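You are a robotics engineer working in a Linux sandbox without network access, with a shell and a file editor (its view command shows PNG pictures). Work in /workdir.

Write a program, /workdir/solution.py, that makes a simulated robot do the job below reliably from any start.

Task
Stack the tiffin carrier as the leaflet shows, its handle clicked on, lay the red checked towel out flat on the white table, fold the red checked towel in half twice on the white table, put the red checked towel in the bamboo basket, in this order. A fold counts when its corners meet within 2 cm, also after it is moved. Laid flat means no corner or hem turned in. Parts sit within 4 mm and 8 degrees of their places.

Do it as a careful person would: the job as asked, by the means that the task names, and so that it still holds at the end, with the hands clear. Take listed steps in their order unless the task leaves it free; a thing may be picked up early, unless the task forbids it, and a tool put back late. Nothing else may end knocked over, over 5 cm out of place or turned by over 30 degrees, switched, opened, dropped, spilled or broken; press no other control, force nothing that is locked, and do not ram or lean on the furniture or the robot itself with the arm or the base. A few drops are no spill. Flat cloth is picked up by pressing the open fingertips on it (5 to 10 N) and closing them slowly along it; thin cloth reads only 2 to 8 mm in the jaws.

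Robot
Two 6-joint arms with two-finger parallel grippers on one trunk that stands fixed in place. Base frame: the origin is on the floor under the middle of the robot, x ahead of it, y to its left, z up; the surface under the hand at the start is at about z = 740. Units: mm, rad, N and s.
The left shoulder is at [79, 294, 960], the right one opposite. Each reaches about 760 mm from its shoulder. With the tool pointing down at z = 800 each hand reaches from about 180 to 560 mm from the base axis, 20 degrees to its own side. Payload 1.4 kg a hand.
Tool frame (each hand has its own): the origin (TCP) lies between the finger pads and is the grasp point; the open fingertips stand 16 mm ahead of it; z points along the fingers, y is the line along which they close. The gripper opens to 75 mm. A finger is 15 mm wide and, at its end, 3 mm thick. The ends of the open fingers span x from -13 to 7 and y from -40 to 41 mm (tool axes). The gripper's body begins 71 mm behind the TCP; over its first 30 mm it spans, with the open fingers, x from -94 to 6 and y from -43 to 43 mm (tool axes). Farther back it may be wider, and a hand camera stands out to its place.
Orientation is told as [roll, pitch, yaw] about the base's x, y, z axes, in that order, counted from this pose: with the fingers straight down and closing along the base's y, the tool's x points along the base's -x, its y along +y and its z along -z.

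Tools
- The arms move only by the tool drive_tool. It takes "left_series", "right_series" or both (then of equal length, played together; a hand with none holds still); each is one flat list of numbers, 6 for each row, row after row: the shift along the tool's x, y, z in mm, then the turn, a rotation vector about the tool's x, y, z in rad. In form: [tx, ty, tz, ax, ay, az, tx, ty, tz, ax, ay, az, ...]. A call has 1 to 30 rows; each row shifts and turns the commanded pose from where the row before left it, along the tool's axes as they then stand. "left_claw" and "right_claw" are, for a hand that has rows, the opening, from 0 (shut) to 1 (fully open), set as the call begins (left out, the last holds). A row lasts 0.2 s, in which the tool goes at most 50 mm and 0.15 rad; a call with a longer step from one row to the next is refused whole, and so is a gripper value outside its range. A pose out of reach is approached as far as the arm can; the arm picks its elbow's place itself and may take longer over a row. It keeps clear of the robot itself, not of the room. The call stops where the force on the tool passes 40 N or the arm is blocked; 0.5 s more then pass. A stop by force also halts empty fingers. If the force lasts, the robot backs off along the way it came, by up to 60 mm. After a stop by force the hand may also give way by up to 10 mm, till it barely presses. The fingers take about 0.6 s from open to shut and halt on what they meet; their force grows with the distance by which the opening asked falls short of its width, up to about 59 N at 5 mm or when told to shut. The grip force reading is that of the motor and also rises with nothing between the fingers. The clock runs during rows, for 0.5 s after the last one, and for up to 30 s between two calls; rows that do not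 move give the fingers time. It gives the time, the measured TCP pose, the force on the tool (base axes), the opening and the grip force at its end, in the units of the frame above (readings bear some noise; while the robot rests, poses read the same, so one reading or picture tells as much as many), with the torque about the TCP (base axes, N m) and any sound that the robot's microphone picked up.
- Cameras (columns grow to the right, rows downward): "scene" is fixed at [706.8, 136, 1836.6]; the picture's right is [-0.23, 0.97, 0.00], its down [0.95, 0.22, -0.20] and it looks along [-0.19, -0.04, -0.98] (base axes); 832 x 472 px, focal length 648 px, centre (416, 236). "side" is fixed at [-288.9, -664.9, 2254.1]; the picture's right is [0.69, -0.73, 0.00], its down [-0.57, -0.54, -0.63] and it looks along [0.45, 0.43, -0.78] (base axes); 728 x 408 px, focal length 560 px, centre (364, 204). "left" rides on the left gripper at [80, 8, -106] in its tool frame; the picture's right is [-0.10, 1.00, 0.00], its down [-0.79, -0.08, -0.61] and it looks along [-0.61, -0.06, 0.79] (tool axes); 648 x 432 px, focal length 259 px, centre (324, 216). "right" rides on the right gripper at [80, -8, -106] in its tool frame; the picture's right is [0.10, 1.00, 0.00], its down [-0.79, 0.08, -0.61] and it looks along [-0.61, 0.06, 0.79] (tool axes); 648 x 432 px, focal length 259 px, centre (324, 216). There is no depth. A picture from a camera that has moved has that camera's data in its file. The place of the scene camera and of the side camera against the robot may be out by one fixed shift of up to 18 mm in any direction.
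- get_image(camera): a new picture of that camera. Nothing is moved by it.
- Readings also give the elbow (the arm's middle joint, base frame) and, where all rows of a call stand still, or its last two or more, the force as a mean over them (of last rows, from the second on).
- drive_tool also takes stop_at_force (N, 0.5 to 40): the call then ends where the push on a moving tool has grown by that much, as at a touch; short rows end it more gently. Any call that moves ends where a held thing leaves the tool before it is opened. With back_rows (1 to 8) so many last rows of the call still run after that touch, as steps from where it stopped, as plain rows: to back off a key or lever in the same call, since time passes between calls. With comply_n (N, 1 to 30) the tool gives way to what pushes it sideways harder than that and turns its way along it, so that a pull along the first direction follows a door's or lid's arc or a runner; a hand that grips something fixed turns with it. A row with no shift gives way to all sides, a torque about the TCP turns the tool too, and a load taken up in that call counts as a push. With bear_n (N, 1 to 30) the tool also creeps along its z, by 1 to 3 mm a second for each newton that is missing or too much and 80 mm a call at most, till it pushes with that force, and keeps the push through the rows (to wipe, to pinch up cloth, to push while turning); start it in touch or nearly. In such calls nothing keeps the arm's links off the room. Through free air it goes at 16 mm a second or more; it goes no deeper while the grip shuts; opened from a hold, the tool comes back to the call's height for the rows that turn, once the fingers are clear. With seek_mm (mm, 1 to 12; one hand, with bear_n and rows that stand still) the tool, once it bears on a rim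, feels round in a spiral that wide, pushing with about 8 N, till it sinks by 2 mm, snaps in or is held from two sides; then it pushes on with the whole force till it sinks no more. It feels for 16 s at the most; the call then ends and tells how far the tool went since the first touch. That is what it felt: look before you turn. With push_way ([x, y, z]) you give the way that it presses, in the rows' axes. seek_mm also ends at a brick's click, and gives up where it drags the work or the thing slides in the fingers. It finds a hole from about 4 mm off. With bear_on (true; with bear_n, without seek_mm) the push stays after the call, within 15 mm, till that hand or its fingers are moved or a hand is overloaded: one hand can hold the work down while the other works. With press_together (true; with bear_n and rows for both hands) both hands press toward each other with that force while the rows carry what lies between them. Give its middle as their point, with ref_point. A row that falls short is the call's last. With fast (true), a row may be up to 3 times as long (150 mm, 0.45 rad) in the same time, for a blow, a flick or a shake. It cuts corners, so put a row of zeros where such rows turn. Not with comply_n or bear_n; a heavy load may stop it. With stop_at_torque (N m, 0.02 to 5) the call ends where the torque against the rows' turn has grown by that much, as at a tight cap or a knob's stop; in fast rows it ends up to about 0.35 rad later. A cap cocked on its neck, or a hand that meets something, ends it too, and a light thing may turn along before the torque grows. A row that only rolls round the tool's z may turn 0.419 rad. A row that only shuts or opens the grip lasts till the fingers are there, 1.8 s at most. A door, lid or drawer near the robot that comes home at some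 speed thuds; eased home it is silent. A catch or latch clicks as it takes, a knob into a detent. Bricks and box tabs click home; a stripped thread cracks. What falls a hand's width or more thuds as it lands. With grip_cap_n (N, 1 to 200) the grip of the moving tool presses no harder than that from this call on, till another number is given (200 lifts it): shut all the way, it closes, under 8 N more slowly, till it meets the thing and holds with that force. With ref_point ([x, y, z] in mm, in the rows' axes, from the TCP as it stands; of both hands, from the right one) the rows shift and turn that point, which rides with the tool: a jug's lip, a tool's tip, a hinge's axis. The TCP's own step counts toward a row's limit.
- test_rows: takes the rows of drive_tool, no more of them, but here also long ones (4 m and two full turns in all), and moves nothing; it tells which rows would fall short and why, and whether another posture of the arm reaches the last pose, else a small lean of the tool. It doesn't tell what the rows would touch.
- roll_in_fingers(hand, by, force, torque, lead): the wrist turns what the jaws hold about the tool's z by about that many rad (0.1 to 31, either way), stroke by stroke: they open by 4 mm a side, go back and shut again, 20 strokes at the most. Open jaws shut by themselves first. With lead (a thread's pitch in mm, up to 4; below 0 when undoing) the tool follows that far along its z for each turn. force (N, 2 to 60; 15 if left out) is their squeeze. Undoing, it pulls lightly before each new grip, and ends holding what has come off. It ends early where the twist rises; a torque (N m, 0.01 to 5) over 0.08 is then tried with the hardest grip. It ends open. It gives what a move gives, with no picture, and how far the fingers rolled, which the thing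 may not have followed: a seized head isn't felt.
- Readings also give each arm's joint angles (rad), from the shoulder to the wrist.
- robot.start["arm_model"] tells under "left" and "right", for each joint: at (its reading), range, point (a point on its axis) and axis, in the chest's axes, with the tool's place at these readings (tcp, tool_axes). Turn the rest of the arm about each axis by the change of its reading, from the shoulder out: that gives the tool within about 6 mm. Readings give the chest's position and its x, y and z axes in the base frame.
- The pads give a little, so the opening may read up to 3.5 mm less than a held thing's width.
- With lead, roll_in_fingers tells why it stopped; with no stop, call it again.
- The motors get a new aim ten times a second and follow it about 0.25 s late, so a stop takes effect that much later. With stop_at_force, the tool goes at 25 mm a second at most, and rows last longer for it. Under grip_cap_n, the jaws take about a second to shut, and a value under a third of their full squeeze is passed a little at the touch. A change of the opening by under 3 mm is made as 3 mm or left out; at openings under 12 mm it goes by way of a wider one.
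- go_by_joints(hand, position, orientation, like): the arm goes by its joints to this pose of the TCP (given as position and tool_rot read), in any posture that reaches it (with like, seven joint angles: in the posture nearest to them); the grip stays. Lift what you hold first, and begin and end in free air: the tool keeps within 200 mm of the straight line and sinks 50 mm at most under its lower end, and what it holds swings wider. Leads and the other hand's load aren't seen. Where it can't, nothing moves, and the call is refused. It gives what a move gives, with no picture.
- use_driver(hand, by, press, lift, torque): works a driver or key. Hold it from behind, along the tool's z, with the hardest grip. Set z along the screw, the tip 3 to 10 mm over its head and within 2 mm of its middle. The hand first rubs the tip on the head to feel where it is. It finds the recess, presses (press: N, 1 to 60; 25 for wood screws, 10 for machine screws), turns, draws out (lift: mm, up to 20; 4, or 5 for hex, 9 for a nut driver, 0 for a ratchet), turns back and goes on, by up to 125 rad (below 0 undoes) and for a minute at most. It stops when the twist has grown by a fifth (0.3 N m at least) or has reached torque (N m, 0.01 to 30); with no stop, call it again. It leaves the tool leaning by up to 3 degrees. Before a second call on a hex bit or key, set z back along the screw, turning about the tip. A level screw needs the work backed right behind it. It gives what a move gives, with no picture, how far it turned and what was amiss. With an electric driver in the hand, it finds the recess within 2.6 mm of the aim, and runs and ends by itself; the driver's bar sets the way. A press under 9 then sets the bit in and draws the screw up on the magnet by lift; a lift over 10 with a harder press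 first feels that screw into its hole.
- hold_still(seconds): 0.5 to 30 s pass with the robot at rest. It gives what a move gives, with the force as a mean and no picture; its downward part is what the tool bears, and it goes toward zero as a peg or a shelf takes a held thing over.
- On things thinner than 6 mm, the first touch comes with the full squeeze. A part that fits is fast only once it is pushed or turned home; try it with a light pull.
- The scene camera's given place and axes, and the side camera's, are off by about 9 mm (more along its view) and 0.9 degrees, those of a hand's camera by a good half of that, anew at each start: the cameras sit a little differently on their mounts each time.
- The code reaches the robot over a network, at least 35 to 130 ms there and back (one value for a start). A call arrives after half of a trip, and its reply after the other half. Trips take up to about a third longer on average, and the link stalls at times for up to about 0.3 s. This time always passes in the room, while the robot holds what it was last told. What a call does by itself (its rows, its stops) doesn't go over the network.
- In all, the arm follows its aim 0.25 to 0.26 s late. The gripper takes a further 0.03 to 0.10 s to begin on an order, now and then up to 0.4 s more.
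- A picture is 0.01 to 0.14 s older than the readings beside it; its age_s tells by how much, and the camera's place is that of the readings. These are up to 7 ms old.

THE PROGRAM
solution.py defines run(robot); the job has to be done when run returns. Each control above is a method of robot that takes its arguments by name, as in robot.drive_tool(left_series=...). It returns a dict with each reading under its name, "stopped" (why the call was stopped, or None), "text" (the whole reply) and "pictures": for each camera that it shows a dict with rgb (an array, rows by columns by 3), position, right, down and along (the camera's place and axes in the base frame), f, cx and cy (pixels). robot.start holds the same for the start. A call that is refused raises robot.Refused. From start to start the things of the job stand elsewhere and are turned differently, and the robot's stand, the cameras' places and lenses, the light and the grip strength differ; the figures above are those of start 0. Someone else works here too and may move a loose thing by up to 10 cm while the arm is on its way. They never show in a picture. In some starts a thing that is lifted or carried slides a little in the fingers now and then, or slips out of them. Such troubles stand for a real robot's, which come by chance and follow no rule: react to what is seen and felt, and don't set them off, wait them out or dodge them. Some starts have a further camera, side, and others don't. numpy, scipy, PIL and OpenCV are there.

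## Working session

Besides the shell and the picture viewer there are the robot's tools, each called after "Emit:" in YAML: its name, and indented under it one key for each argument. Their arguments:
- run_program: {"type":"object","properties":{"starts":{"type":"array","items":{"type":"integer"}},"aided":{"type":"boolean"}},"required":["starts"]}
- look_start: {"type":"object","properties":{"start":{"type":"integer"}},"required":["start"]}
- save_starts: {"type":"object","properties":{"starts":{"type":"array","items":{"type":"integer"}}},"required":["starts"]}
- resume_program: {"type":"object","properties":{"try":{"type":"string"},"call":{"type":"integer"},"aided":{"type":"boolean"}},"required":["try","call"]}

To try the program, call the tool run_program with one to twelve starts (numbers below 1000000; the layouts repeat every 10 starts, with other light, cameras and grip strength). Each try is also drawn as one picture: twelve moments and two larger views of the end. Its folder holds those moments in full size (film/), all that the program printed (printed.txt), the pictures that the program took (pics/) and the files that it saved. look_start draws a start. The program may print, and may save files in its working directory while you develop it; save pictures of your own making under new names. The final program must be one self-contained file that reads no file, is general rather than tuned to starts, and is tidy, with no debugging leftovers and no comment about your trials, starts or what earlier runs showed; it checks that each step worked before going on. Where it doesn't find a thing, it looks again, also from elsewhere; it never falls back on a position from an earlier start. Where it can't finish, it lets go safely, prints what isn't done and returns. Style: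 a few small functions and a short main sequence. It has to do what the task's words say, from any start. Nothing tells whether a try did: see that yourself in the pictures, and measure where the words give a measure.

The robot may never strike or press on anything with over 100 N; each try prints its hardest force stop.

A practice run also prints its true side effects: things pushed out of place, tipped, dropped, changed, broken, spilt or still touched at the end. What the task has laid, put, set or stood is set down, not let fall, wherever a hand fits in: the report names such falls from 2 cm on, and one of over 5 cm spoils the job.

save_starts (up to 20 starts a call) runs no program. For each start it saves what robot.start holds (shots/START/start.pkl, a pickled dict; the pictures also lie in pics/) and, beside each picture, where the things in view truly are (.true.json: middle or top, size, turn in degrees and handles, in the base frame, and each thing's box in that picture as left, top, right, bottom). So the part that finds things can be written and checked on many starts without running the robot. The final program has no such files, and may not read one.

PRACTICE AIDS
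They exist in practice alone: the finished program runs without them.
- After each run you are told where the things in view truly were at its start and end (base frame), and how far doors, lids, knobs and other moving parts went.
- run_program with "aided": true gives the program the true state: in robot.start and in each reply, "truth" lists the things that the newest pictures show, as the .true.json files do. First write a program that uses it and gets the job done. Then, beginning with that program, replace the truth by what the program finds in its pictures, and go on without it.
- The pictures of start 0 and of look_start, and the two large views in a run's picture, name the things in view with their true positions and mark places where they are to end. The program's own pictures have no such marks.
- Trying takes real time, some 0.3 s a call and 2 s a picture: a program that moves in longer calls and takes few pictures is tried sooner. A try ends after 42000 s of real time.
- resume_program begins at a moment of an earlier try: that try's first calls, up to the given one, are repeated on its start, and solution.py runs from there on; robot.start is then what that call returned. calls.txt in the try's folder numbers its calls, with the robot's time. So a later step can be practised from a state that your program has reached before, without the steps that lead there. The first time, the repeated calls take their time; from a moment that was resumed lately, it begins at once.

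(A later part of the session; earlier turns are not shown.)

```bash
cd /workdir && cat src/80_towel.py src/90_main.py
```

```text
# ---------------------------------------------------------------- laying the towel flat

TRUE_CORNER = 0.5       # the least quality of a corner that is trusted


def find_towel(scene):
    """Search the free part of the table with the right hand's camera."""
    park(scene.rig.left)
    for depth, aside in ((170, -60), (170, -300), (330, -150), (20, -150), (300, 120)):
        try:
            return see_towel(scene, scene.rig.right, scene.spot(depth, aside))
        except Trouble:
            continue
    raise Trouble("the towel is not in sight")


def trail(scene, arm):
    """Let the towel hang from one hand and lay it out behind the hand; its lowest corner comes to lie in the open."""
    way = ((0, 420), (150, 420), (-250, 25), (-330, 12)) if arm is scene.rig.right else ((0, 420), (-170, 400), (110, 15))
    stations = [{arm: carrying(arm, scene.spot(140, aside), height, -0.4 * arm.side)} for aside, height in way]
    carry(scene, [lifted(scene, 400 if fingertips(arm)[1] > scene.frame[1, 3] - 150 else 200), *stations[:2]], still=2)
    carry(scene, stations[2:])


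def spread(scene, yaw):
    """Lift the towel with both hands, part them until it holds them back, and lay it on the table."""
    def part(by):
        carry(scene, [{arm: shift(0, arm.side * by / 2, 0) @ arm.pose for arm in scene.rig.arms}], pace=8)
        return by

    carry(scene, [lifted(scene, 100), abreast(scene, max(span(scene), 215), yaw, 150, 350)], still=2)
    asked = span(scene)
    while asked < min(span(scene) + 35, 480):
        asked += part(24)
    taut = max(span(scene) - 10, 210)
    note('span', taut)
    part(taut - asked)
    station = functools.partial(abreast, scene, taut, yaw, slant=np.interp(taut, (320, 360), (0, 0.22)))
    lay_over_edge(scene, station, min(345, 690 - taut), np.clip(taut + 50, 315, 335), 10)


def can_take(scene, arm, spot, other, along_hem=True):
    """Whether a hand can pinch at a spot while the other hand is at another place."""
    reaches = np.linspace(arm.base[:2], spot.place, 30), np.linspace(scene.rig.other(arm).base[:2], other, 30)
    return cdist(*reaches).min() > 215 and pinching(scene, arm, spot, other - spot.place if along_hem else None, PINCH + 5) is not None


def first_holds(outline):
    """Where to begin with a crumpled towel: on the hems that leave a true corner, as far as they lie straight, or at any corner."""
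    for corner in outline.corners():
        index = outline.index(corner.place)
        for steps in (55, -55, 45, -45, 35, -35) if corner.quality > TRUE_CORNER else ():
            leg = outline.stretch(*sorted((index, index + steps + 14 * np.sign(steps))))
            normal = left_of(unit(leg[-1] - leg[0]))
            if np.ptp(leg @ normal) < 9:
                yield Spot(outline.stretch(index + steps, index + steps + 1)[0], normal[None], 0.0)
        yield corner


def corners_near(scene, arm, place):
    corners = see_towel(scene, arm, place, looks=1).corners()
    if not corners:
        raise Trouble("no corner of the towel is in sight")
    return corners


def unfold(scene, outline):
    """Find two neighbouring corners of the crumpled towel and spread it by them.

    Held anywhere, the towel hangs with a corner lowest, and held by its hem, with a far one. Held by that hem
    and that corner, it hangs with a neighbour of that corner lowest.
    """
    left, right = scene.rig.arms
    spot = next((spot for spot in first_holds(outline) if pinching(scene, right, spot, width=PINCH + 5) is not None), None)
    if spot is None:
        raise Trouble("the towel is out of reach")
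    for _ in range(3):
        pinch(scene, right, spot)
        trail(scene, right)
        held = fingertips(right)
        spot = max(corners_near(scene, left, scene.spot(140, 20)), key=lambda spot: norm(spot.place - held))
        if norm(spot.place - held) > 290 and can_take(scene, left, spot, held, along_hem=False):
            break
        let_lie(scene, [right])
        park(left)
    else:
        return
    pinch(scene, left, spot)
    spread(scene, 0.9)
    let_lie(scene, [right])
    held = fingertips(left)
    spot = min(corners_near(scene, right, scene.spot(100, -70)), key=lambda spot: spot.place[0] - 30 * spot.quality)
    if 235 < norm(spot.place - held) < 370 and can_take(scene, right, spot, held):
        pinch(scene, right, spot, held - spot.place)
        spread(scene, 1.1)


def hem_ends(scene, outline):
    """The best two ends of a long straight hem that the hands can take, the left one first; None if there are none."""
    pairs = []
    for start, end in itertools.permutations(outline.corners(), 2):
        first, last = outline.index(start.place), outline.index(end.place)
        hem, way = outline.stretch(first, first + (last - first) % len(outline.points) + 1), end.place - start.place
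        if max(start.quality, end.quality) > TRUE_CORNER and 245 < norm(way) < 380 and abs((hem - start.place) @ left_of(unit(way))).max() < 28:
            pairs.append((start.quality + end.quality - 0.3 * unit(way)[1], (start, end) if way[1] < 0 else (end, start)))
    return next((pair for _, pair in sorted(pairs, key=lambda item: -item[0])
                 if all(can_take(scene, arm, spot, other.place) for arm, spot, other in zip(scene.rig.arms, pair, pair[::-1]))), None)


def take_hem(scene, ends):
    pinch(scene, scene.rig.right, ends[1], ends[0].place - ends[1].place)
    pinch(scene, scene.rig.left, ends[0], ends[1].place - ends[0].place)


def smooth_out(scene, box):
    """Take the last creases out of the open towel.

    It is lifted by its near hem, set down far out and drawn in until that hem hangs over the table's edge. Then it
    is slid back onto the table by its far corners.
    """
    arms = scene.rig.arms
    take_hem(scene, box.corners[:2])
    station, hang = functools.partial(abreast, scene, span(scene), 1.4), span(scene) - 22
    carry(scene, [lifted(scene, 80), station(150, hang + 40), station(350, hang + 25)], still=2)
    carry(scene, [station(270, hang - 45), station(90, 110), station(-30, 30)], pace=18)
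    let_lie(scene, arms)
    starts = [spot.place + 16 * spot.normals.sum(0) for spot in closer_corners(scene, find_towel(scene).box().corners[2:])]
    apart = norm(starts[0] - starts[1]) + 6
    drag(scene, starts, [scene.spot(apart + 34, aside) for aside in (140, 140 - apart)])


def closer_corners(scene, corners):
    """Corners that lie left and right in turn, each as the hand on its side sees it from nearby."""
    for arm, spot in zip(itertools.cycle(scene.rig.arms), corners):
        park(scene.rig.other(arm))
        yield look_closer(scene, arm, spot)


def is_square(box, within):
    note('box', box.middle, box.sizes, box.stray, [spot.quality for spot in box.corners])
    return box.sizes.min() > 240 and np.ptp(box.sizes) < within and box.stray < within


def lies_flat(scene):
    """Whether the towel is a clean square with its four corners in the open; each is ironed and looked at from nearby."""
    scene.towel = box = find_towel(scene).box()
    keep_state(scene)  # DEBUG
    if not is_square(box, 14):
        return False
    for arm in scene.rig.arms:
        park(scene.rig.other(arm))
        for spot in box.corners[arm is scene.rig.right::2]:
            iron(scene, arm, look_closer(scene, arm, spot))
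            if look_closer(scene, arm, spot).quality < TRUE_CORNER:
                return False
    return True


def lay_flat(scene):
    """Work on the towel until it lies flat before the robot."""
    by_hem = False
    for _ in range(9):
        outline = find_towel(scene)
        keep_state(scene)  # DEBUG
        box, ends = outline.box(), hem_ends(scene, outline)
        if by_hem and is_square(box, 70) and min(spot.quality for spot in box.corners[:2]) > TRUE_CORNER:
            smooth_out(scene, box)
            if lies_flat(scene):
                return
            by_hem = False
            continue
        by_hem = ends is not None
        if by_hem:
            take_hem(scene, ends)
            spread(scene, 1.3)
        else:
            unfold(scene, outline)
        if scene.holding:
            let_lie(scene, scene.holding)
    raise Trouble("the towel does not lie flat")


# ---------------------------------------------------------------- folding the towel

RIDGE_LEAN = 0.3        # how far a hand leans along the ridge that it holds, to reach the middle of the table


def check_fold(scene, arm, place, sizes, height):
    """Look whether the folded towel is a clean rectangle of the sizes that it has when its corners meet."""
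    box = see_towel(scene, arm, place, height=height).box()
    note('FOLD', box.middle, box.sizes, sizes, box.stray, [spot.quality for spot in box.corners])
    scene.towel = box
    keep_state(scene)  # DEBUG
    if (box.sizes - sizes).max() > 25 or (sizes - box.sizes).max() > 30 or box.stray > 30:
        raise Trouble("the towel's corners do not meet")


def fold_once(scene):
    """Lift the towel by the middles of its side hems, so that it hangs in half, and lay it down."""
    left, right = scene.rig.arms
    flat = scene.towel
    for arm, corners in ((right, flat.corners[1::2]), (left, flat.corners[::2])):
        near, far = (look_closer(scene, arm, spot).place for spot in corners)
        note('hem', near, far, norm(far - near), flat.sizes[0])
        inward = -arm.side * left_of(unit(far - near))
        pinch(scene, arm, Spot((near + far) / 2 - 1.5 * unit(far - near), inward[None], 0.0), inward)
    station = functools.partial(abreast, scene, span(scene), 1.3)
    carry(scene, [lifted(scene, 60), station(170, flat.sizes[0] / 2 + 23)])
    lay_over_edge(scene, station, flat.sizes[0] / 2 + 23, flat.sizes[0] / 2 + 13, 8)
    let_lie(scene, scene.rig.arms)
    park(left)
    check_fold(scene, right, scene.spot(115, 0), flat.sizes / [2, 1], 4)


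def raise_ridge(scene, arm, strip):
    """Raise a ridge across the middle of the strip, and hold it at its own middle.

    Only next to the crease does the lower layer come up too, so the ridge is begun there.
    """
    def at(ahead, height):
        return touching(strip.middle + [ahead, 2] @ strip.axes, height, bearing(strip.axes[0]), RIDGE_LEAN)

    places = np.linspace(strip.sizes[0] / 2 - 16, 0, 4)
    gather(scene, arm, at(places[0], 5), 62, 9.5, thickness=2.6)
    for here, there in zip(places, places[1:]):
        arm.move(at(here, 36), pace=10)
        arm.grip(26, 1)
        arm.move(at(there, 14), pace=10, within=2.5)
        arm.grip(0, 1)
        note('walk', arm.opening, arm.look().n)


def fold_again(scene):
    """Lift the strip by a ridge across its middle, so that it hangs in half, and lay it down between the two arms."""
    left, right = scene.rig.arms
    strip = scene.towel
    hang, aside = strip.sizes[1] / 2 + 23, 18 - scene.spot(0, 0)[1]
    station = functools.partial(dangling, scene, right, RIDGE_LEAN)
    raise_ridge(scene, right, strip)
    carry(scene, [station(strip.middle, hang, bearing(strip.axes[0]))], pace=15, still=1)
    right.look()  # DEBUG
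    lay_over_edge(scene, lambda depth, height: station(scene.spot(depth, aside), height, np.pi / 2), hang, hang - 20, 12)
    right.look()  # DEBUG
    let_lie(scene, [right])
    park(right)
    check_fold(scene, left, scene.spot(110, aside), strip.sizes / [1, 2], 8)


# ---------------------------------------------------------------- the basket

BASKET_SIZE, BASKET_HEIGHT = 225.0, 35.0


def basket_in(view):
    """The basket's pose, or None: a square of tan with the bare table around it."""
    points = grid(np.arange(100, 860, 2.0), np.arange(150, 900, 2.0), TABLE + BASKET_HEIGHT)
    red, green, blue = np.moveaxis(np.log(view.sample(view.rgb, points) + 0.05), -1, 0)
    towel = cv2.dilate((view.sample(redness(view), points) > 0.25).astype(np.uint8), disk(25))
    tan = np.where((green - blue > 0.16) & (red > green), 1, -1) * view.sees(points) * (towel == 0)
    x, y = 2.0 * np.mgrid[-90:91, -90:91]
    found = []
    for yaw in np.arange(-np.pi / 4, np.pi / 4, 0.02):
        beyond = np.maximum(abs(x * np.cos(yaw) + y * np.sin(yaw)), abs(y * np.cos(yaw) - x * np.sin(yaw))) - BASKET_SIZE / 2
        border = -np.sign(beyond) * (abs(beyond) < 12)
        _, score, _, (column, row) = cv2.minMaxLoc(cv2.filter2D(tan.astype(np.float32), -1, border / abs(border).sum()))
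        found.append((score, standing(points[row, column], yaw)))
    score, pose = max(found, key=lambda item: item[0])
    note('basket', score, pose)
    return pose if score > 0.3 else None


def find_basket(scene):
    for place in ((450, 550), (330, 650), (600, 450)):
        basket = basket_in(look_at(scene, scene.rig.left, np.array(place), 420))
        if basket is not None:
            return basket
    raise Trouble("the basket is not in sight")


def take_by_crease(scene, arm):
    """Lift the folded towel by the middle of its crease; gives the hand's lean."""
    for _ in range(3):
        packet = see_towel(scene, arm, scene.towel.middle, distance=400, height=8).box()
        place, yaw = packet.middle + (packet.sizes[0] / 2 - 18) * packet.axes[0], bearing(-packet.axes[1])
        lean = next((lean for lean in np.arange(RIDGE_LEAN, 0.71, 0.05) if arm.comfortable(touching(place, 7, yaw, lean))), None)
        if lean is None:
            raise Trouble("the folded towel is out of reach")
        gather(scene, arm, touching(place, 7, yaw, lean), PINCH)
        if arm.opening > 2.8:
            way = (15, 70), (55, 135), (70, 225)
            carry(scene, [dangling(scene, arm, lean, place - back * packet.axes[0], height, yaw) for back, height in way], pace=15)
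            arm.look()  # DEBUG
            return lean
        let_lie(scene, [arm])
    raise Trouble("the fingers do not catch all layers of the folded towel")


def put_in_basket(scene):
    """Carry the folded towel round the far side of the carrier, and draw it in over the basket's far wall."""
    arm, basket = scene.rig.left, find_basket(scene)
    lean = take_by_crease(scene, arm)

    def station(ahead, height, aside=0, yaw=np.pi / 2):
        return dangling(scene, arm, lean, apply(basket, [ahead, aside, 0])[:2], height, bearing(basket[:2, 0]) + yaw)

    passing = [dangling(scene, arm, lean, scene.frame[:2, 3] + [135, aside], 225, -1.4) for aside in (-80, 80)]
    carry(scene, passing + [station(-20, 225, 0, 0), station(0, 225), station(130, 220, -60)], still=1)
    seen = basket_in(arm.look())
    basket = basket if seen is None else seen
    carry(scene, [station(150, 210)], pace=20, still=4)
    way = (150, 150), (80, 130), (20, 85), (-30, 40), (-66, 15)
    carry(scene, [station(*place) for place in way], pace=15)
    arm.look()  # DEBUG
    let_lie(scene, [arm])
    check_fold(scene, arm, basket[:2, 3], scene.towel.sizes, 12)
    if norm(scene.towel.middle - basket[:2, 3]) > 40:
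        raise Trouble("the towel does not lie in the basket")


# ---------------------------------------------------------------- the job

def let_go(scene, arm):
    """Put back what the hand holds, open it and lift it clear."""
    part = arm.held
    try:
        if part and arm.opening > 0.8 and (arm.pose @ inv(arm.hold))[2, 3] > part.pose[2, 3] + 5:
            if in_frame(scene, arm.pose @ inv(arm.hold)):
                lift_off_rods(arm)
            travel(arm, raised(part.pose, 60) @ arm.hold, scene.obstacles(part))
            set_down(arm, part.pose)
    except Trouble:
        lowest = apply(arm.pose @ inv(arm.hold), part.body)[:, 2].min()
        arm.move(raised(arm.pose, TABLE - lowest), pace=10, stop_at_force=16)
    if arm.held or arm.opening < 10:
        release(arm, np.zeros(3))
    rise(arm, 240)


def put_towel_down(scene):
    """Open the hands that hold the towel; if it hangs from them, the last one lays it on the table first."""
    holding = [arm for arm in scene.rig.arms if arm in scene.holding and arm.opening > 0.4]
    last = holding[-1:] if any(arm.pose[2, 3] > TABLE + 60 for arm in holding) else []
    for arm in set(scene.holding) - set(last):
        let_lie(scene, [arm])
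        park(arm)
    for arm in last:
        try:
            trail(scene, arm)
        except Trouble:
            travel(arm, carrying(arm, scene.spot(250, 0), 40), scene.around(arm))
        let_lie(scene, [arm])


def persist(scene, steps, reset, tries):
    """Do some steps in their order; after a mishap, let go and begin them again."""
    for remaining in reversed(range(tries)):
        try:
            for step in steps:
                note('STEP', step.__name__)
                step(scene)
                scene.done.add(step)
            return
        except (Trouble, scene.rig.robot.Refused) as trouble:
            note('TROUBLE', trouble, [f.name for f in _tb.extract_tb(trouble.__traceback__)][1:])
            scene.done -= set(steps)
            put_towel_down(scene)
            for arm in scene.rig.arms:
                let_go(scene, arm)
            if not remaining:
                raise
            reset(scene)


JOB = {stack_carrier: "stacking the tiffin carrier", lay_flat: "laying the towel flat", fold_once: "the first fold",
       fold_again: "the second fold", put_in_basket: "putting the towel in the basket"}


def run(robot):
    scene = Scene(Rig(robot))
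    try:
        survey(scene)
        persist(scene, [stack_carrier], survey, tries=6)
        keep_state(scene)  # DEBUG
        persist(scene, [lay_flat, fold_once, fold_again, put_in_basket], lambda scene: None, tries=1)
        for arm in scene.rig.arms:
            park(arm)
    except (Trouble, robot.Refused) as trouble:
        print(f"Stopped: {trouble}. Not done:", ", ".join(name for step, name in JOB.items() if step not in scene.done))
```

```bash
cd /workdir && cat src/70_cloth.py
```

```text
# ---------------------------------------------------------------- seeing the towel

CELL = 1.5      # the size of a cell in maps of the table

# A place on the towel's outline, the inward normals of the one or two hems there, and how surely it is a flat corner.
Spot = collections.namedtuple("Spot", "place normals quality")

# A rectangle with its axes (ahead, to the left), how far the outline strays from it, and the outline's
# corners: near left, near right, far left, far right.
Box = collections.namedtuple("Box", "middle axes sizes stray corners")


def heading(angle):
    return np.array([np.cos(angle), np.sin(angle)])


def left_of(vector):
    return vector @ np.array([[0, 1], [-1, 0]])


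def redness(view):
    """How red each pixel is; wood and bamboo do not count."""
    red, green, blue = np.moveaxis(np.log(cv2.GaussianBlur(view.rgb, (0, 0), 0.9) + 0.05), -1, 0)
    return red - green - 1.5 * np.maximum(green - blue - 0.1, 0)


def table_map(views, layer, points):
    """A layer of several pictures laid out over the table, each cell from the nearest camera that sees it."""
    weights = np.array([view.sees(points) / norm(points - view.eye, axis=-1) for view in views])
    values = np.array([view.sample(layer(view), points) for view in views])
    seen = weights.max(0) > 0
    return np.take_along_axis(values, weights.argmax(0)[None], 0)[0] * seen, seen


class Outline:
    """The towel's outline on the table as some views show it; its points run anticlockwise, 2 mm apart."""

    def __init__(self, views, edge, height=2.0):
        self.origin = np.array([180.0, np.clip(views[0].eye[1], -100, 300) - 500])
        cells = grid(np.arange(0, 620, CELL), np.arange(0, 1000, CELL), TABLE + height) + np.r_[self.origin, 0]
        red, seen = table_map(views, redness, cells)
        self.red = cv2.morphologyEx(np.maximum(red, 0), cv2.MORPH_TOPHAT, disk(35))
        over_floor = apply(inv(edge), cells)[..., 0] < 3
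        _, labels = cv2.connectedComponents((self.red > np.where(over_floor, 0.11, 0.05)).astype(np.uint8))
        mask = np.isin(labels, labels[cv2.erode(self.red, disk(5)) > 0.14]).astype(np.uint8)
        contours = cv2.findContours(cv2.morphologyEx(mask, cv2.MORPH_CLOSE, disk(31)), cv2.RETR_EXTERNAL, cv2.CHAIN_APPROX_NONE)[0]
        if max(map(cv2.contourArea, contours), default=0) < 1000:
            raise Trouble("the towel is not in sight")
        points = gaussian_filter1d(max(contours, key=cv2.contourArea)[:, 0, ::-1] * CELL + self.origin, 1, axis=0, mode="wrap")
        lengths = np.cumsum(norm(points - np.roll(points, 1, 0), axis=1))
        self.points = points[np.searchsorted(lengths, np.arange(0, lengths[-1], 2))]
        self.cut_off = self.at(cv2.erode(seen.astype(np.float32), disk(25)), self.points) < 0.5

    def at(self, layer, places):
        return map_coordinates(layer, np.moveaxis((places - self.origin) / CELL, -1, 0), order=1)

    def stretch(self, first, last):
        return self.points[np.arange(first, last) % len(self.points)]

    def corner(self, index):
        """The corner that the outline makes at a point. A true one is square, has a red hem on both legs, and checks in line with them."""
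        legs = self.stretch(index - 22, index - 2), self.stretch(index + 3, index + 23)
        normals = np.array([left_of(unit(leg[10:].mean(0) - leg[:10].mean(0))) for leg in legs])
        inward = bearing(normals.sum(0))
        square = np.array([heading(inward - np.pi / 4), heading(inward + np.pi / 4)])
        if abs(normals[0] @ normals[1]) > 0.4:
            return Spot(self.points[index], square, 0.0)
        place = np.linalg.solve(normals, [leg.mean(0) @ normal + 1 for leg, normal in zip(legs, normals)])
        hem = min(np.percentile(np.max([self.at(self.red, leg + d * normal) for d in (0, 1.5, 3)], 0), 15) for leg, normal in zip(legs, normals))
        checks = np.sqrt(self.at(self.red, place + grid(np.arange(4, 46, 2), np.arange(4, 46, 2), 0)[..., :2] @ inv(normals).T) + 0.1)
        stray = checks - checks.mean(0) - checks.mean(1)[:, None] + checks.mean()
        return Spot(place, square, min(hem / 0.05, 1) * max(1 - 2 * stray.var() / checks.var(), 0.05))

    def corners(self):
        """All sharp places of the outline, the best first."""
        before, after = (unit(np.roll(self.points, by, 0) - self.points) for by in (18, -18))
        sharpness = np.where((left_of(after) * before).sum(1) > 0, (before * after).sum(1), -1)
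        peaks = (sharpness == maximum_filter1d(sharpness, 31, mode="wrap")) & (sharpness > -0.6) & ~self.cut_off
        return sorted(map(self.corner, np.flatnonzero(peaks)), key=lambda spot: -spot.quality)

    def index(self, place):
        return norm(self.points - place, axis=1).argmin()

    def box(self):
        """The rectangle that the outline runs along."""
        ways = bearing((np.roll(self.points, -8, 0) - np.roll(self.points, 8, 0)).T)
        yaw = np.angle(np.exp(4j * ways).sum()) / 4
        axes = np.array([heading(yaw), left_of(heading(yaw))])
        local, sides = self.points @ axes.T, np.round((ways - yaw) / (np.pi / 2)) % 4
        low, high = np.array([[np.median(local[sides == side, axis]) for axis, side in enumerate(pair)] for pair in ((3, 0), (1, 2))])
        middle, sizes = (low + high) / 2, high - low
        corners = [self.corner((local @ way).argmax()) for way in ((-1, 1), (-1, -1), (1, 1), (1, -1))]
        return Box(middle @ axes, axes, sizes, abs((abs(local - middle) - sizes / 2).max(1)).max(), corners)


def look_at(scene, arm, place, distance=340):
    """A view from above that has a place in the middle of what the fingers leave free."""
    sight = shift(-arm.mount[:3, 3] - distance * np.array([-0.27, 0, 0.96]))
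    poses = [arm.leaning(np.r_[place, TABLE], lean) @ sight for lean in np.arange(-0.25, 0.9, 0.05)]
    travel(arm, next(filter(arm.comfortable, poses), poses[-1]), scene.around(arm), claw=0)
    return arm.look()


def see_towel(scene, arm, place, looks=6, distance=340, height=2.0):
    """Look down at a place, and then wherever the towel goes on beyond what has been seen."""
    views = []
    for _ in range(looks):
        views.append(look_at(scene, arm, place, distance))
        outline = Outline(views, scene.edge, height)
        unseen = outline.points[outline.cut_off]
        if not len(unseen):
            break
        place = unseen[norm(unseen - unseen.mean(0), axis=1).argmin()]
    note('towel' if distance > 300 else 'close', ','.join(str(view.n) for view in views), *[(spot.place, spot.quality) for spot in outline.corners()])
    return outline


# ---------------------------------------------------------------- handling cloth

PINCH = 46.0        # how far apart the fingertips are put on the cloth


def fingertips(arm):
    return apply(arm.pose, TIP)[:2]


def touching(place, height, yaw, lean, roll=0.0):
    """The pose with the fingertips at a height over the table, closing across the direction `yaw`."""
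    return standing(place, yaw, TABLE + height) @ turn("x", roll) @ turn("y", -lean) @ DOWN @ shift(-TIP)


def pinching(scene, arm, spot, ridge=None, width=PINCH):
    """The best pose with both open fingertips on the cloth at a spot, or None. The camera looks along the ridge that they will raise."""
    away, obstacles = bearing(spot.place - arm.base[:2]), scene.obstacles()
    wanted = wrapped(bearing(left_of(spot.normals.sum(0))) + arm.side, np.pi) - arm.side if ridge is None else bearing(ridge)
    options = itertools.product(np.arange(-2.4, 2.41, 0.1), np.arange(0, 0.81, 0.08))
    for off, lean in sorted(options, key=lambda option: abs(option[0]) + option[1] / 3):
        across = left_of(heading(wanted + off))
        place = spot.place + ((width - 6) / 4 + width / 2 * np.maximum(abs(spot.normals @ across), 0.3)) @ spot.normals
        pose = touching(place, 3, wanted + off, lean)
        if (abs(wanted + off - away) < 2 and scene.depth(place) > width / 2 * abs(across[0]) + 4
                and arm.comfortable(pose) and arm.clearance(pose, obstacles) > 12):
            return pose
    return None


def look_closer(scene, arm, spot):
    """The spot as the hand's own camera sees it from nearby."""
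    outline = see_towel(scene, arm, spot.place + 15 * spot.normals.sum(0), looks=1, distance=240)
    for corner in outline.corners():
        if len(spot.normals) == 2 and corner.quality > 0.4 and norm(corner.place - spot.place) < 40:
            return corner
    place = outline.points[outline.index(spot.place - 20 * spot.normals.sum(0) * (len(spot.normals) - 1))]
    if norm(place - spot.place) > 45:
        raise Trouble("the towel is not where it was")
    return Spot(place, spot.normals, 0.0)


def gather(scene, arm, pose, width, force=7.5, thickness=0.0):
    """Press the open fingertips on the cloth just under a pose and close them along it.

    If they catch less than `thickness`, they stroke the cloth flat again and close from farther apart.
    """
    travel(arm, arm.eased(raised(pose, 47)), scene.around(arm), claw=width)
    arm.move(raised(pose, 11), pace=20, within=4)
    arm.move(pose, pace=5, within=2)
    step = arm.winding(arm.angles, force / 4)
    arm.rig.play({arm: [step] * 4})
    arm.look()  # DEBUG
    scene.holding.append(arm)
    arm.grip(0, 3 if thickness else 1)
    if arm.opening < thickness:
        note('walk', arm.opening, arm.look().n)
        arm.grip(width + 10, 1)
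        arm.look()  # DEBUG
        arm.grip(0, 1)
    arm.rig.play({arm: [-step] * 4})
    note('gather', arm.name, pose, width, arm.opening, arm.look().n)


def pinch(scene, arm, spot, ridge=None):
    """Take hold of the towel at a spot of its outline."""
    for width in PINCH + np.array([0, 5, 11, 18]):
        spot = look_closer(scene, arm, spot)
        pose = pinching(scene, arm, spot, ridge, width)
        if pose is None:
            raise Trouble(f"the towel is out of the {arm.name} hand's reach")
        gather(scene, arm, pose, width)
        if arm.opening > 0.6:
            return
        let_lie(scene, [arm])
    raise Trouble("the fingers do not catch the towel")


def carrying(arm, place, height, yaw=0.0):
    """A pose with the fingertips at a height over a place."""
    return arm.easy(np.r_[place, TABLE + height], np.clip(yaw - bearing(place - arm.base[:2]), -1.8, 1.8)) @ shift(-TIP)


def dangling(scene, arm, lean, place, height, yaw):
    """A station at which a held ridge stays level: the hand leans as it did when it gripped, and only rolls about the ridge."""
    for roll in sorted(np.arange(-0.9, 0.91, 0.06), key=abs):
        pose = touching(place, height, yaw, lean, roll)
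        if arm.comfortable(pose) and arm.clearance(pose, scene.obstacles()) > 12:
            return {arm: pose}
    raise Trouble(f"a place is out of the {arm.name} hand's reach")


def lifted(scene, height):
    return {arm: carrying(arm, fingertips(arm), height, arm.angles[[0, 5]].sum()) for arm in scene.holding}


def span(scene):
    return norm(np.subtract(*map(fingertips, scene.rig.arms)))


def abreast(scene, apart, yaw, depth, height, slant=0.0):
    """Both hands side by side at a depth on the table; the left one stays back by the part `slant` of that depth."""
    back = slant * max(depth, 0)
    across = np.sqrt(apart ** 2 - back ** 2)
    aside = min(across / 2, 140)
    places = scene.spot(depth - back, aside), scene.spot(depth, aside - across)
    return {arm: carrying(arm, place, height, -arm.side * (yaw if apart > 275 else 0.5)) for arm, place in zip(scene.rig.arms, places)}


def carry(scene, stations, pace=25.0, still=0):
    """Lead the hands that hold the towel, in step, through stations that each give a pose for every hand."""
    paths = {arm: [arm.pose] for arm in stations[0]}
    for station in stations:
        count = max(len(arm.line(paths[arm][-1], pose, pace)) for arm, pose in station.items())
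        for arm, pose in station.items():
            paths[arm] += map(arm.eased, arm.line(paths[arm][-1], pose, pace, count))
    for arm, path in paths.items():
        if not is_free(arm, path[1:], scene.obstacles(), 2):
            raise Trouble(f"the {arm.name} hand finds no free way")
    scene.rig.drive({arm: path[1:] for arm, path in paths.items()}, still=still)
    if any(arm.opening < 0.4 for arm in scene.holding):
        raise Trouble("the towel has slipped out")
    if any(norm((arm.pose - path[-1])[:3, 3]) > 45 for arm, path in paths.items()):
        raise Trouble("a hand has not got to its place")


def lay_over_edge(scene, station, hang, depth, height):
    """Lower the hanging towel before the table's near edge and draw it onto the table; the edge combs it straight.

    `station` gives the hands' poses for a depth on the table and a height.
    """
    before = max(-60, 186 - scene.edge[0, 3])
    carry(scene, [station(before, hang)], still=4)
    way = (before, hang / 2), (0.2 * depth, 0.3 * hang), (depth - 55, height + 14), (depth, height)
    carry(scene, [station(*place) for place in way], pace=12 + hang / 40)


def let_lie(scene, arms):
    """Open the hands and lift them well clear of the cloth."""
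    scene.rig.drive({arm: [] for arm in arms}, 20, 1)
    scene.holding = [arm for arm in scene.holding if arm not in arms]
    paths = {arm: [arm.pose] for arm in arms}
    for arm, path in paths.items():
        for _ in range(2):
            path += arm.line(path[-1], arm.eased(raised(path[-1], 55 * (path[-1][2, 3] < TABLE + 150))), count=3)
    scene.rig.drive({arm: path[1:] for arm, path in paths.items()})


def drag(scene, starts, ends):
    """Press the shut fingers of both hands on the cloth and slide it along the table."""
    def station(places, height):
        return {arm: carrying(arm, place, height, -1.3 * arm.side) for arm, place in zip(scene.rig.arms, places)}

    for arm in scene.rig.arms:
        travel(arm, station(starts, 50)[arm], scene.around(arm), claw=0)
        arm.move(station(starts, 8)[arm], pace=15, within=3)
    carry(scene, [station(starts, -7), station(ends, -7)], pace=10)
    carry(scene, [station(ends, 60)], pace=15)


def iron(scene, arm, corner):
    """Stroke outward over a corner with the shut fingers, and press its tip down."""
    poses = [carrying(arm, corner.place + inside * corner.normals.sum(0), height, -0.8 * arm.side)
             for inside, height in ((36, 50), (32, 7), (5, 4), (5, -8), (0, 60))]
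    travel(arm, poses[0], scene.around(arm), claw=0)
    for pose, within in zip(poses[1:], (2.5, 2.5, None, None)):
        arm.move(pose, pace=12, within=within)
        arm.look()  # DEBUG
```

```bash
cd /workdir && cat src/40_arm.py; cat dev/resume.py dev/x25.py dev/x24.py dev/debug.py dev/build.sh
```

```text
# ---------------------------------------------------------------- moving

class Arm(Linkage):
    """One arm of the robot. All poses given to it and told by it are true ones."""

    def __init__(self, rig, name):
        super().__init__(name)
        self.rig = rig
        self.play = np.zeros(6)
        self.angles = self.joints(self.read_pose())
        self.mount[:3, 3] = apply(inv(self.read_pose()), rig.readings["pictures"][name]["position"])
        self.boxes = np.array([[[-40, -34, -62], [10, 34, -28]],                                    # roots of the fingers
                               [[-94, -48, -130], [10, 48, -62]],                                   # gripper body
                               [[-110, -65, -280], [20, 65, -130]],                                 # wrist
                               [[0, -14, -150], [80, 14, -105]],                                    # camera stalk
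                               [[66, 8 * self.side - 17, -132], [104, 8 * self.side + 17, -92]]])   # camera

    def reading(self, what):
        return self.rig.readings[f"{self.name}_{what}"]

    def read_pose(self):
        roll, pitch, yaw = self.reading("tool_rot")
        return shift(self.reading("position")) @ turn("z", yaw) @ turn("y", pitch) @ turn("x", roll) @ DOWN

    def follow(self):
        angles = self.joints(self.read_pose())
        self.play = np.clip(self.play - (angles - self.angles), -PLAY, PLAY)
        self.angles = angles

    @property
    def pose(self):
        return self.true_pose(self.angles + self.play, self.weight_torques(self.angles + self.faults[:6]), self.faults)

    @property
    def opening(self):
        return self.reading("opening")

    def line(self, start, end, pace=40.0, count=0):
        """Poses along the straight way; a wide turn goes round the side that the wrist allows."""
        yaw = (self.joints(end) - self.joints(start))[[0, 5]].sum()
        yaw += wrapped(bearing((end @ inv(start))[:2, :2].ravel() @ [[1, 0], [0, -1], [0, 1], [1, 0]]) - yaw)
        rest = step_between(start, turn("z", -yaw) @ end)[3:]
        way = end[:3, 3] - start[:3, 3]
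        count = max(count, 1 + int(norm(way) / pace), 1 + int((abs(yaw) + norm(rest)) / 0.135))
        poses = []
        for part in np.arange(1, count + 1) / count:
            pose = turn("z", yaw * part) @ start @ step_pose(np.r_[0, 0, 0, rest * part])
            pose[:3, 3] = start[:3, 3] + way * part
            poses.append(pose)
        return poses

    def sweep(self, start, end, pace=45.0):
        """Poses along the way on which all joints turn evenly."""
        error = self.shoulder_error(self.faults)
        first, last = (self.joints(inv(error) @ pose) for pose in (start, end))
        poses = [error @ self.links(q)[-1] for q in np.linspace(first, last, 9)]
        steps = np.array([step_between(a, b) for a, b in zip(poses, poses[1:])])
        count = 1 + int(8 * max(norm(steps[:, :3], axis=1).max() / pace, norm(steps[:, 3:], axis=1).max() / 0.135))
        return [error @ self.links(q)[-1] for q in np.linspace(first, last, count + 1)[1:]]

    def through(self, poses, pace=40.0):
        return [pose for start, end in zip(poses, poses[1:]) for pose in self.line(start, end, pace)]

    def rows(self, path):
        poses = [self.read_pose()] + [self.links(self.motor_angles(pose) - self.play)[-1] for pose in path]
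        return [step_between(start, end) for start, end in zip(poses, poses[1:])]

    def clearance(self, pose, obstacles):
        """The gap between forearm and hand, fingertips aside, and the obstacles or the table."""
        middles, halves = self.boxes.mean(1), np.diff(self.boxes, axis=1)[:, 0] / 2
        gaps = np.maximum(abs(apply(inv(pose), obstacles)[:, None] - middles) - halves, 0)
        lowest = apply(pose, middles)[:, 2] - halves @ abs(pose[2, :3])
        forearm = np.linspace(*self.links(self.joints(pose))[2:4, :3, 3], 7)
        return min(norm(gaps, axis=-1).min(), cdist(forearm, obstacles).min() - 35, lowest.min() - TABLE + 12)

    def run(self, path, claw=None, still=0, **options):
        return self.rig.drive({self: path}, claw, still, **options)

    def move(self, pose, pace=40.0, within=None, **options):
        """Go straight to a pose; with `within`, correct the soft joints' error down to that many mm."""
        self.run(self.line(self.pose, pose, pace), **options)
        if within:
            self.settle(pose, within)

    def settle(self, pose, within):
        for attempt in range(8):
            error = step_between(self.pose, pose)
            if norm(error[:3]) < within and norm(error[3:]) * 100 < within:
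                return
            if attempt > 4 and norm(error[:3]) > 8:
                raise Trouble(f"the {self.name} hand is blocked")
            self.run(self.line(self.pose, self.pose @ step_pose(error * (0.9 if attempt < 2 else 0.6))))

    def grip(self, opening, still=3, **options):
        return self.run([], opening, still, **options)

    def press(self, force, still=12):
        """Push straight down with this force."""
        self.run([], still=still, bear_n=force, push_way=(-self.pose[2, :3]).tolist())

    def look(self):
        picture = self.rig.robot.get_image(camera=self.name)["pictures"][self.name]
        return View(self, picture, self.opening, self.play)


class Rig:
    """The robot with its two arms."""

    def __init__(self, robot):
        self.robot, self.readings, self.heard = robot, robot.start, ""
        self.left, self.right = self.arms = Arm(self, "left"), Arm(self, "right")

    def other(self, arm):
        return self.arms[arm is self.left]

    def drive(self, paths, claw=None, still=0, **options):
        """Follow paths of equal length, one for each arm named; True at a touch. `claw` is an opening in mm."""
        if any(arm.leeway(pose) < -0.03 for arm, path in paths.items() for pose in path):
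            raise Trouble("a move is out of reach")
        return self.play({arm: arm.rows(path) for arm, path in paths.items()}, claw, still, **options)

    def play(self, steps, claw=None, still=0, **options):
        rows = {arm: steps[arm] + [np.zeros(6)] * still for arm in steps}
        for first in range(0, max(map(len, rows.values())), 30):
            for arm in rows:
                options[f"{arm.name}_series"] = np.ravel(rows[arm][first:first + 30]).tolist()
                if claw is not None:
                    options[f"{arm.name}_claw"] = claw / 75
            self.readings = self.robot.drive_tool(**options)
            self.heard += str(self.readings.get("heard", ""))
            for arm in self.arms:
                arm.follow()
            if self.readings["stopped"] and "stop_at_force" in options:
                return True
            if self.readings["stopped"]:
                raise Trouble(self.readings["stopped"])
        return False


def is_free(arm, path, obstacles, gap=8.0):
    return all(arm.leeway(pose) > 0.02 and arm.clearance(pose, obstacles) > gap for pose in path)


def route(arm, start, end, obstacles, load=()):
    """A way on which the hand, its fingertips and the points of its load pass above the obstacles."""
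    points = np.vstack([TIP + [0, -25, 0], TIP, TIP + [0, 25, 0], *load])

    def passes(pose):
        offsets = apply(pose, points)[:, None] - obstacles
        return not ((norm(offsets[..., :2], axis=-1) < 22) & (offsets[..., 2] < 6)).any()

    def lifted(pose, height, inward):
        if height <= pose[2, 3] and not inward:
            return pose
        return arm.eased(shift(unit((arm.base - pose[:3, 3])[:2]) * inward, max(0, height - pose[2, 3])) @ pose)

    gap = min(10, arm.clearance(start, obstacles) - 1, arm.clearance(end, obstacles) - 1)
    detours = sorted(itertools.product((0, 110, 170, 215, 250, 275), (0, 40, 90, 150), (0, 40, 90, 150)), key=sum)
    for connect, (height, first, second) in itertools.product((arm.line, arm.sweep), detours):
        up, down = lifted(start, TABLE + height, first), lifted(end, TABLE + height, second)
        if is_free(arm, (up, down), obstacles, gap):
            fine, path = (arm.line(start, up, pace) * (up is not start) + connect(up, down, pace)
                          + arm.line(down, end, pace) * (down is not end) for pace in (15, 30 if len(load) else 45))
            if is_free(arm, fine, obstacles, gap) and all(map(passes, fine[1:-2])):
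                return path
    return None


def travel(arm, pose, obstacles, claw=None, within=None):
    path = route(arm, arm.pose, pose, obstacles, apply(inv(arm.hold), arm.held.body) if arm.held else ())
    if path is None:
        raise Trouble(f"the {arm.name} hand finds no free way")
    arm.run(path, claw)
    if within:
        arm.settle(pose, within)


def rise(arm, height):
    """Go straight up to a height over the table, or as far as the arm reaches."""
    poses = (arm.eased(raised(arm.pose, lift)) for lift in np.arange(20, TABLE + height + 20 - arm.pose[2, 3], 20))
    arm.run(arm.through([arm.pose, *itertools.takewhile(lambda pose: arm.leeway(pose) > 0.03, poses)]))


def resumed(robot):
    import glob, pickle
    import os; S = [pickle.load(open(f, 'rb')) for f in glob.glob('/workdir/runs/*_%s/state*.pkl' % os.getcwd().split('_')[-1])]
    S = min(S, key=lambda s: norm(np.subtract(s['pos'], robot.start['left_position'])) + norm(np.subtract(s.get('rpos', robot.start['right_position']), robot.start['right_position'])) + 0.01 * ('rpos' not in s))
    robot.start['pictures'] = {h: dict(position=[0, 0, 0]) for h in ('left', 'right')}
    scene = Scene(Rig(robot))
    for arm, f, m in zip(scene.rig.arms, S['faults'], S['mounts']): arm.faults, arm.mount = f, m
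    scene.frame, scene.edge = S['frame'], S['edge']
    scene.mounted, scene.loose = scene.loose, []
    for part in scene.mounted: part.pose = raised(scene.frame, part.seat)
    robot.truth = {**S['truth'], **robot.truth}; robot.n = globals().get('CALL', S['n'])
    if S.get('box'): scene.towel = Box(*S['box'][:4], [Spot(*s) for s in S['box'][4]])
    scene.gauge = scene.frame[:2, 3] - S['truth']['tiffin frame']['centre'][:2] if S['truth'] else 0
    note('resumed', S['n'], scene.frame, scene.edge, scene.gauge)
    return scene
def snap(scene, cams=('scene',)):
    r = scene.rig.robot
    for c in cams:
        p = r.get_image(camera=c)['pictures'][c]['rgb']; cv2.imwrite('s%03d_%s.png' % (r.n, c), np.asarray(p)[..., ::-1]); note('snap', r.n)
def true_corners(scene):
    return np.array(scene.rig.robot.truth['red checked towel']['own_corners'])[:, :2] + scene.gauge
def tip(pose): return apply(pose, TIP)
def run(robot):
    scene = resumed(robot)
    if scene.towel.sizes[0] > 250:
        note('flat', lies_flat(scene))
        persist(scene, [fold_once], lambda scene: None, tries=1)
    persist(scene, [fold_again, put_in_basket], lambda scene: None, tries=1)
_loops = [0]
_ft = hem_ends
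def hem_ends(scene, outline):
    _loops[0] += 1
    if _loops[0] > 8: raise RuntimeError('loop budget')
    return _ft(scene, outline)
def run(robot):
    scene = Scene(Rig(robot))
    survey(scene)
    persist(scene, [stack_carrier], survey, tries=6)
    keep_state(scene)
    persist(scene, [lay_flat], lambda scene: None, tries=4)
    persist(scene, [fold_once, fold_again, put_in_basket], lambda scene: None, tries=1)
    for arm in scene.rig.arms: park(arm)


# ==== development only ====
import pickle as _pk, time as _time, traceback as _tb, os as _os, re as _re
np.set_printoptions(precision=1, suppress=True, linewidth=200)
def _fmt(x):
    if isinstance(x, np.ndarray) and x.shape == (4, 4):
        R = x[:3, :3] if x[2, 2] > 0 else x[:3, :3] @ DOWN[:3, :3]
        return '<%.1f %.1f %.1f | y%.1f p%.1f r%.1f>' % (*x[:3, 3], *Rotation.from_matrix(R).as_euler('ZYX', degrees=True))
    if isinstance(x, (float, np.floating)): return '%.2f' % x
    if isinstance(x, np.ndarray): return str(np.round(x, 1).tolist()).replace(' ', '')
    if isinstance(x, (list, tuple)): return '(' + ' '.join(map(_fmt, x)) + ')'
    return str(x)
def note(*a):
    with open('log.txt', 'a') as f: print(*map(_fmt, a), file=f)
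class _Spy:
    def __init__(s, robot):
        s.r = robot; s.start = robot.start; s.Refused = robot.Refused; s.n = 0; s.seen = {}; s.truth = {}; s.tell(robot.start)
    def tell(s, r):
        for t in r.get('truth', []):
            s.truth[t['name']] = t
            if not _re.search('tier|tiffin|towel|basket', t['name']): continue
            d = (t.get('centre'), t.get('yaw'), t.get('tilt')) if 'own_corners' not in t else (np.array(t['own_corners']).astype(int).tolist(), t['lies_open'], t['top_z'])
            if d[0] and s.seen.get(t['name']) != d: s.seen[t['name']] = d; note('      TRUE', t['name'], str(d).replace('.0', '').replace(' ', ''))
    def get_image(s, **k):
        r = s.r.get_image(**k); s.n += 1; s.last = r; s.tell(r); return r
    def drive_tool(s, **k):
        r = s.r.drive_tool(**k); s.n += 1
        for h in ('left', 'right'):
            if h + '_series' in k:
                _rig.readings = r; a = getattr(_rig, h); a.follow()
                note('   .', s.n, h[0], 't%.0f' % r['clock'], 'n%d' % (len(k[h + '_series']) // 6), a.pose @ shift(TIP), 'F', np.array(r[h + '_contact_force']), 'op', r[h + '_opening'], *[f'{a}={b}' for a, b in k.items() if 'series' not in a and 'claw' not in a])
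        extra = {a: b for a, b in r.items() if b and not _re.match(r'(left|right)_|chest|clock|text|pictures|truth|stops so far|.*joints allow', a)}
        if extra: note('   !!', s.n, str(extra)[:330])
        s.tell(r); return r
    def __getattr__(s, a):
        s.n += 1; return getattr(s.r, a)
_init = Rig.__init__
def _init2(self, robot):
    global _rig
    _rig = self; _init(self, robot)
Rig.__init__ = _init2
_look = Arm.look
def _look2(self):
    v = _look(self); r = self.rig.robot; v.n = r.n; _os.makedirs('v', exist_ok=True)
    P = dict(r.last['pictures'][self.name]); P['rgb'] = cv2.imencode('.png', P['rgb'])[1]
    _pk.dump((self.name, P, self.opening, self.play, self.faults, dict(r.truth, mount=self.mount)), open('v/%03d.pkl' % r.n, 'wb')); note('   look', r.n, self.name); return v
Arm.look = _look2
_cal = calibrate
def calibrate(arms, *a):
    t = _time.time(); _cal(arms, *a)
    for arm in arms: note('   cal', arm.name, np.degrees(arm.faults[:6]), arm.faults[10:13], arm.faults[16:19], '%.1fs' % (_time.time() - t), ''.join(str(len(d)) for v, d in a[0] if v.arm is arm))
_run = run
def run(robot):
    t = _time.time()
    try: _run(_Spy(robot))
    except Exception: note(_tb.format_exc()); print(_tb.format_exc()[-200:])
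    note('real', _time.time() - t)
def keep_state(scene):
    r = scene.rig.robot; note('STATE', r.n)
    _pk.dump(dict(faults=[a.faults for a in scene.rig.arms], mounts=[a.mount for a in scene.rig.arms], frame=scene.frame, edge=scene.edge, n=r.n, truth=r.truth, pos=scene.rig.readings['left_position'], rpos=scene.rig.readings['right_position'], box=None if scene.towel is None else (*scene.towel[:4], [tuple(s) for s in scene.towel.corners])), open('state%d.pkl' % r.n, 'wb'))
#!/bin/bash
# build.sh [extra dev files placed before debug.py]
cd /workdir; cat src/*.py "$@" dev/debug.py > solution.py; python3 -m py_compile solution.py; rm -rf __pycache__
```

```bash
cd /workdir/dev && cat t51.py f4.py f5.py t57.py vw.py ed.py; python3 t51.py put_in_basket 6 43:69 44:65
```

```text
from top import *
ims=[]; step=sys.argv[1]; K=int(sys.argv[2])
for a in sys.argv[3:]:
    r,s=a.split(':'); d=rundir(int(r),s); L=open(d+'/log.txt').read().split('STEP '+step)[-1].split('STEP')[0].split('\n')
    T=[[int(n) for n in l.split()[1].split(',')] for l in L if l.startswith('towel')]
    N=[int(l.split()[1]) for l in L if l.startswith('   look')]; N=[n for n in N if n not in sum(T,[])]
    if len(N)>K: N=N[:K-2]+N[-2:]
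    row=[lab(cv2.resize(getview(d,n).raw[0:300,104:544],None,fx=.6,fy=.6,interpolation=cv2.INTER_AREA),'%s:%d'%(s,n)) for n in N]
    row+=[np.zeros((180,264,3),np.uint8)]*(K-len(row))
    row.append(topview([getview(d,n) for n in T[-1]],165,.8)[0][42:222].copy() if T else np.zeros((180,264,3),np.uint8)); ims+=row
mont(ims,'/workdir/my/a.png',K+1,min(1,6/(K+1)))
# f4.py run start first last : corners in the frame of the moving hand (along ridge, across, up) per call
from lib import *
d=rundir(int(sys.argv[1]),sys.argv[2]); a,b=map(int,sys.argv[3:5]); n=0
for l in open(d+'/log.txt'):
    if l.startswith('   . '): w=l.split(); n=int(w[1]); P=PP(l[l.index('<'):]); op=l.split('op ')[1].split()[0]; hd=re.sub(r'\.\d','',l[l.index('<'):l.index('>')+1])
    if 'TRUE red' in l and a<=n<=b:
        C=np.array(eval(l[l.index('(')+1:l.index(']]')+2])); F=shift(P[:3,3])@turn('z',bearing(P[:2,0])); L=apply(inv(F),C).round().astype(int)
        print(n,w[2],hd.replace(' | ',' '),op[:-1],' '.join(str(list(map(int,r))).replace(' ','') for r in L.T),'D%d'%cdist(C,C).max(),l.split(',')[-1][:3])
# f5.py run start...: corner heights (NL NR FL FR as they lay flat) at flat, strip, packet, basket + offsets
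from lib import *
for s in sys.argv[2:]:
    d=rundir(int(sys.argv[1]),s); out=[]; o=None
    for l in open(d+'/log.txt'):
        if 'TRUE red' in l: C=np.array(eval(l[l.index('(')+1:l.index(']]')+2]))
        if l.startswith('STEP fold_once'):
            o=[(C[:,:2]@w).argmax() for w in ((-1,1),(-1,-1),(1,1),(1,-1))]; c=C[o]
            out=['z%s sides%s'%(c[:,2]-740,np.array([norm((c[i]-c[j])[:2]) for i,j in ((0,1),(2,3),(0,2),(1,3))]).astype(int))]
        if l.startswith('FOLD') and o:
            c=C[o]
            if cdist(C,C).max()>250: out.append('z%s near-far L%s R%s'%(c[:,2]-740,(c[0]-c[2])[:2],(c[1]-c[3])[:2]))
            else: c=c[[1,3,2,0]]; c=c-np.r_[c[:,:2].mean(0).astype(int),740]; out.append('x%s y%s z%s'%tuple(c.T))
    print(s,*[' '.join(o.split()).replace('[ ','[') for o in out],sep=' | ')
# strips at FOLD 1, left end
from top import *
ims=[]
for s in sys.argv[2:]:
    d=rundir(int(sys.argv[1]),s); L=open(d+'/log.txt').read().split('STEP fold_once')[-1].split('STEP')[0].split('\n')
    N=[int(l.split()[1]) for l in L if l.startswith('close')]; T=[int(l.split()[1].split(',')[-1]) for l in L if l.startswith('towel')]
    for n,w in ((N[3],(-1,1)),(N[4],(1,1)),(T[-1],(-1,1))):
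        v=getview(d,n); C=np.array(v.truth['red checked towel']['own_corners']); c=C[(C[:,:2]@w).argmax()]; c=apply(inv(gauge_of(d)),c)
        im=cv2.getRectSubPix(v.raw,(80,70),tuple(map(float,v.pixels(c)))); ims.append(lab(cv2.resize(im,None,fx=2.6,fy=2.6,interpolation=cv2.INTER_CUBIC),'%s:%d'%(s,n)))
mont(ims,'/workdir/my/a.png',6,1)
# vw.py run start n1 n2-n3 ... [tK: K-th towel map] [cN] [sF]: hand views + top maps
from top import *
d=rundir(int(sys.argv[1]),sys.argv[2]); A=sys.argv[3:]
c=[int(a[1:]) for a in A if a[0]=='c'] or [3]; s=[float(a[1:]) for a in A if a[0]=='s'] or [.6]; ims=[]
S={int(os.path.basename(f)[1:].split('_')[0]):f for f in glob.glob(d+'/s[0-9]*.png')}
for a in A:
    if a[0].isdigit():
        for n in sorted(looks(d)+list(S)):
            if int(a.split('-')[0])<=n<=int(a.split('-')[-1]): ims.append(lab(cv2.resize(cv2.imread(S[n]),(648,368),interpolation=cv2.INTER_AREA) if n in S else getview(d,n).raw[:368].copy(),n))
    if a[0]=='t':
        l=[l.split()[1] for l in open(d+'/log.txt') if l.startswith('towel')][int(a[1:])]
        t=topview([getview(d,int(n)) for n in l.split(',')],230,648/460)[0]; ims.append(t[140:508,:648].copy())
mont(ims,'/workdir/my/a.png',c[0],s[0])
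import glob
def _p(p): return '/workdir/'+p if '/' in p else glob.glob('/workdir/src/'+p+'*')[0]
def sub(p,*pairs):
    p=_p(p); s=open(p).read()
    for a,b in zip(pairs[::2],pairs[1::2]):
        assert s.count(a)==1,(p,a,s.count(a)); s=s.replace(a,b)
    open(p,'w').write(s)
def cut(p,a,b,new):
    p=_p(p); s=open(p).read(); i=s.index(a); j=s.index(b,i+1) if b else len(s); open(p,'w').write(s[:i]+new+s[j:])
```

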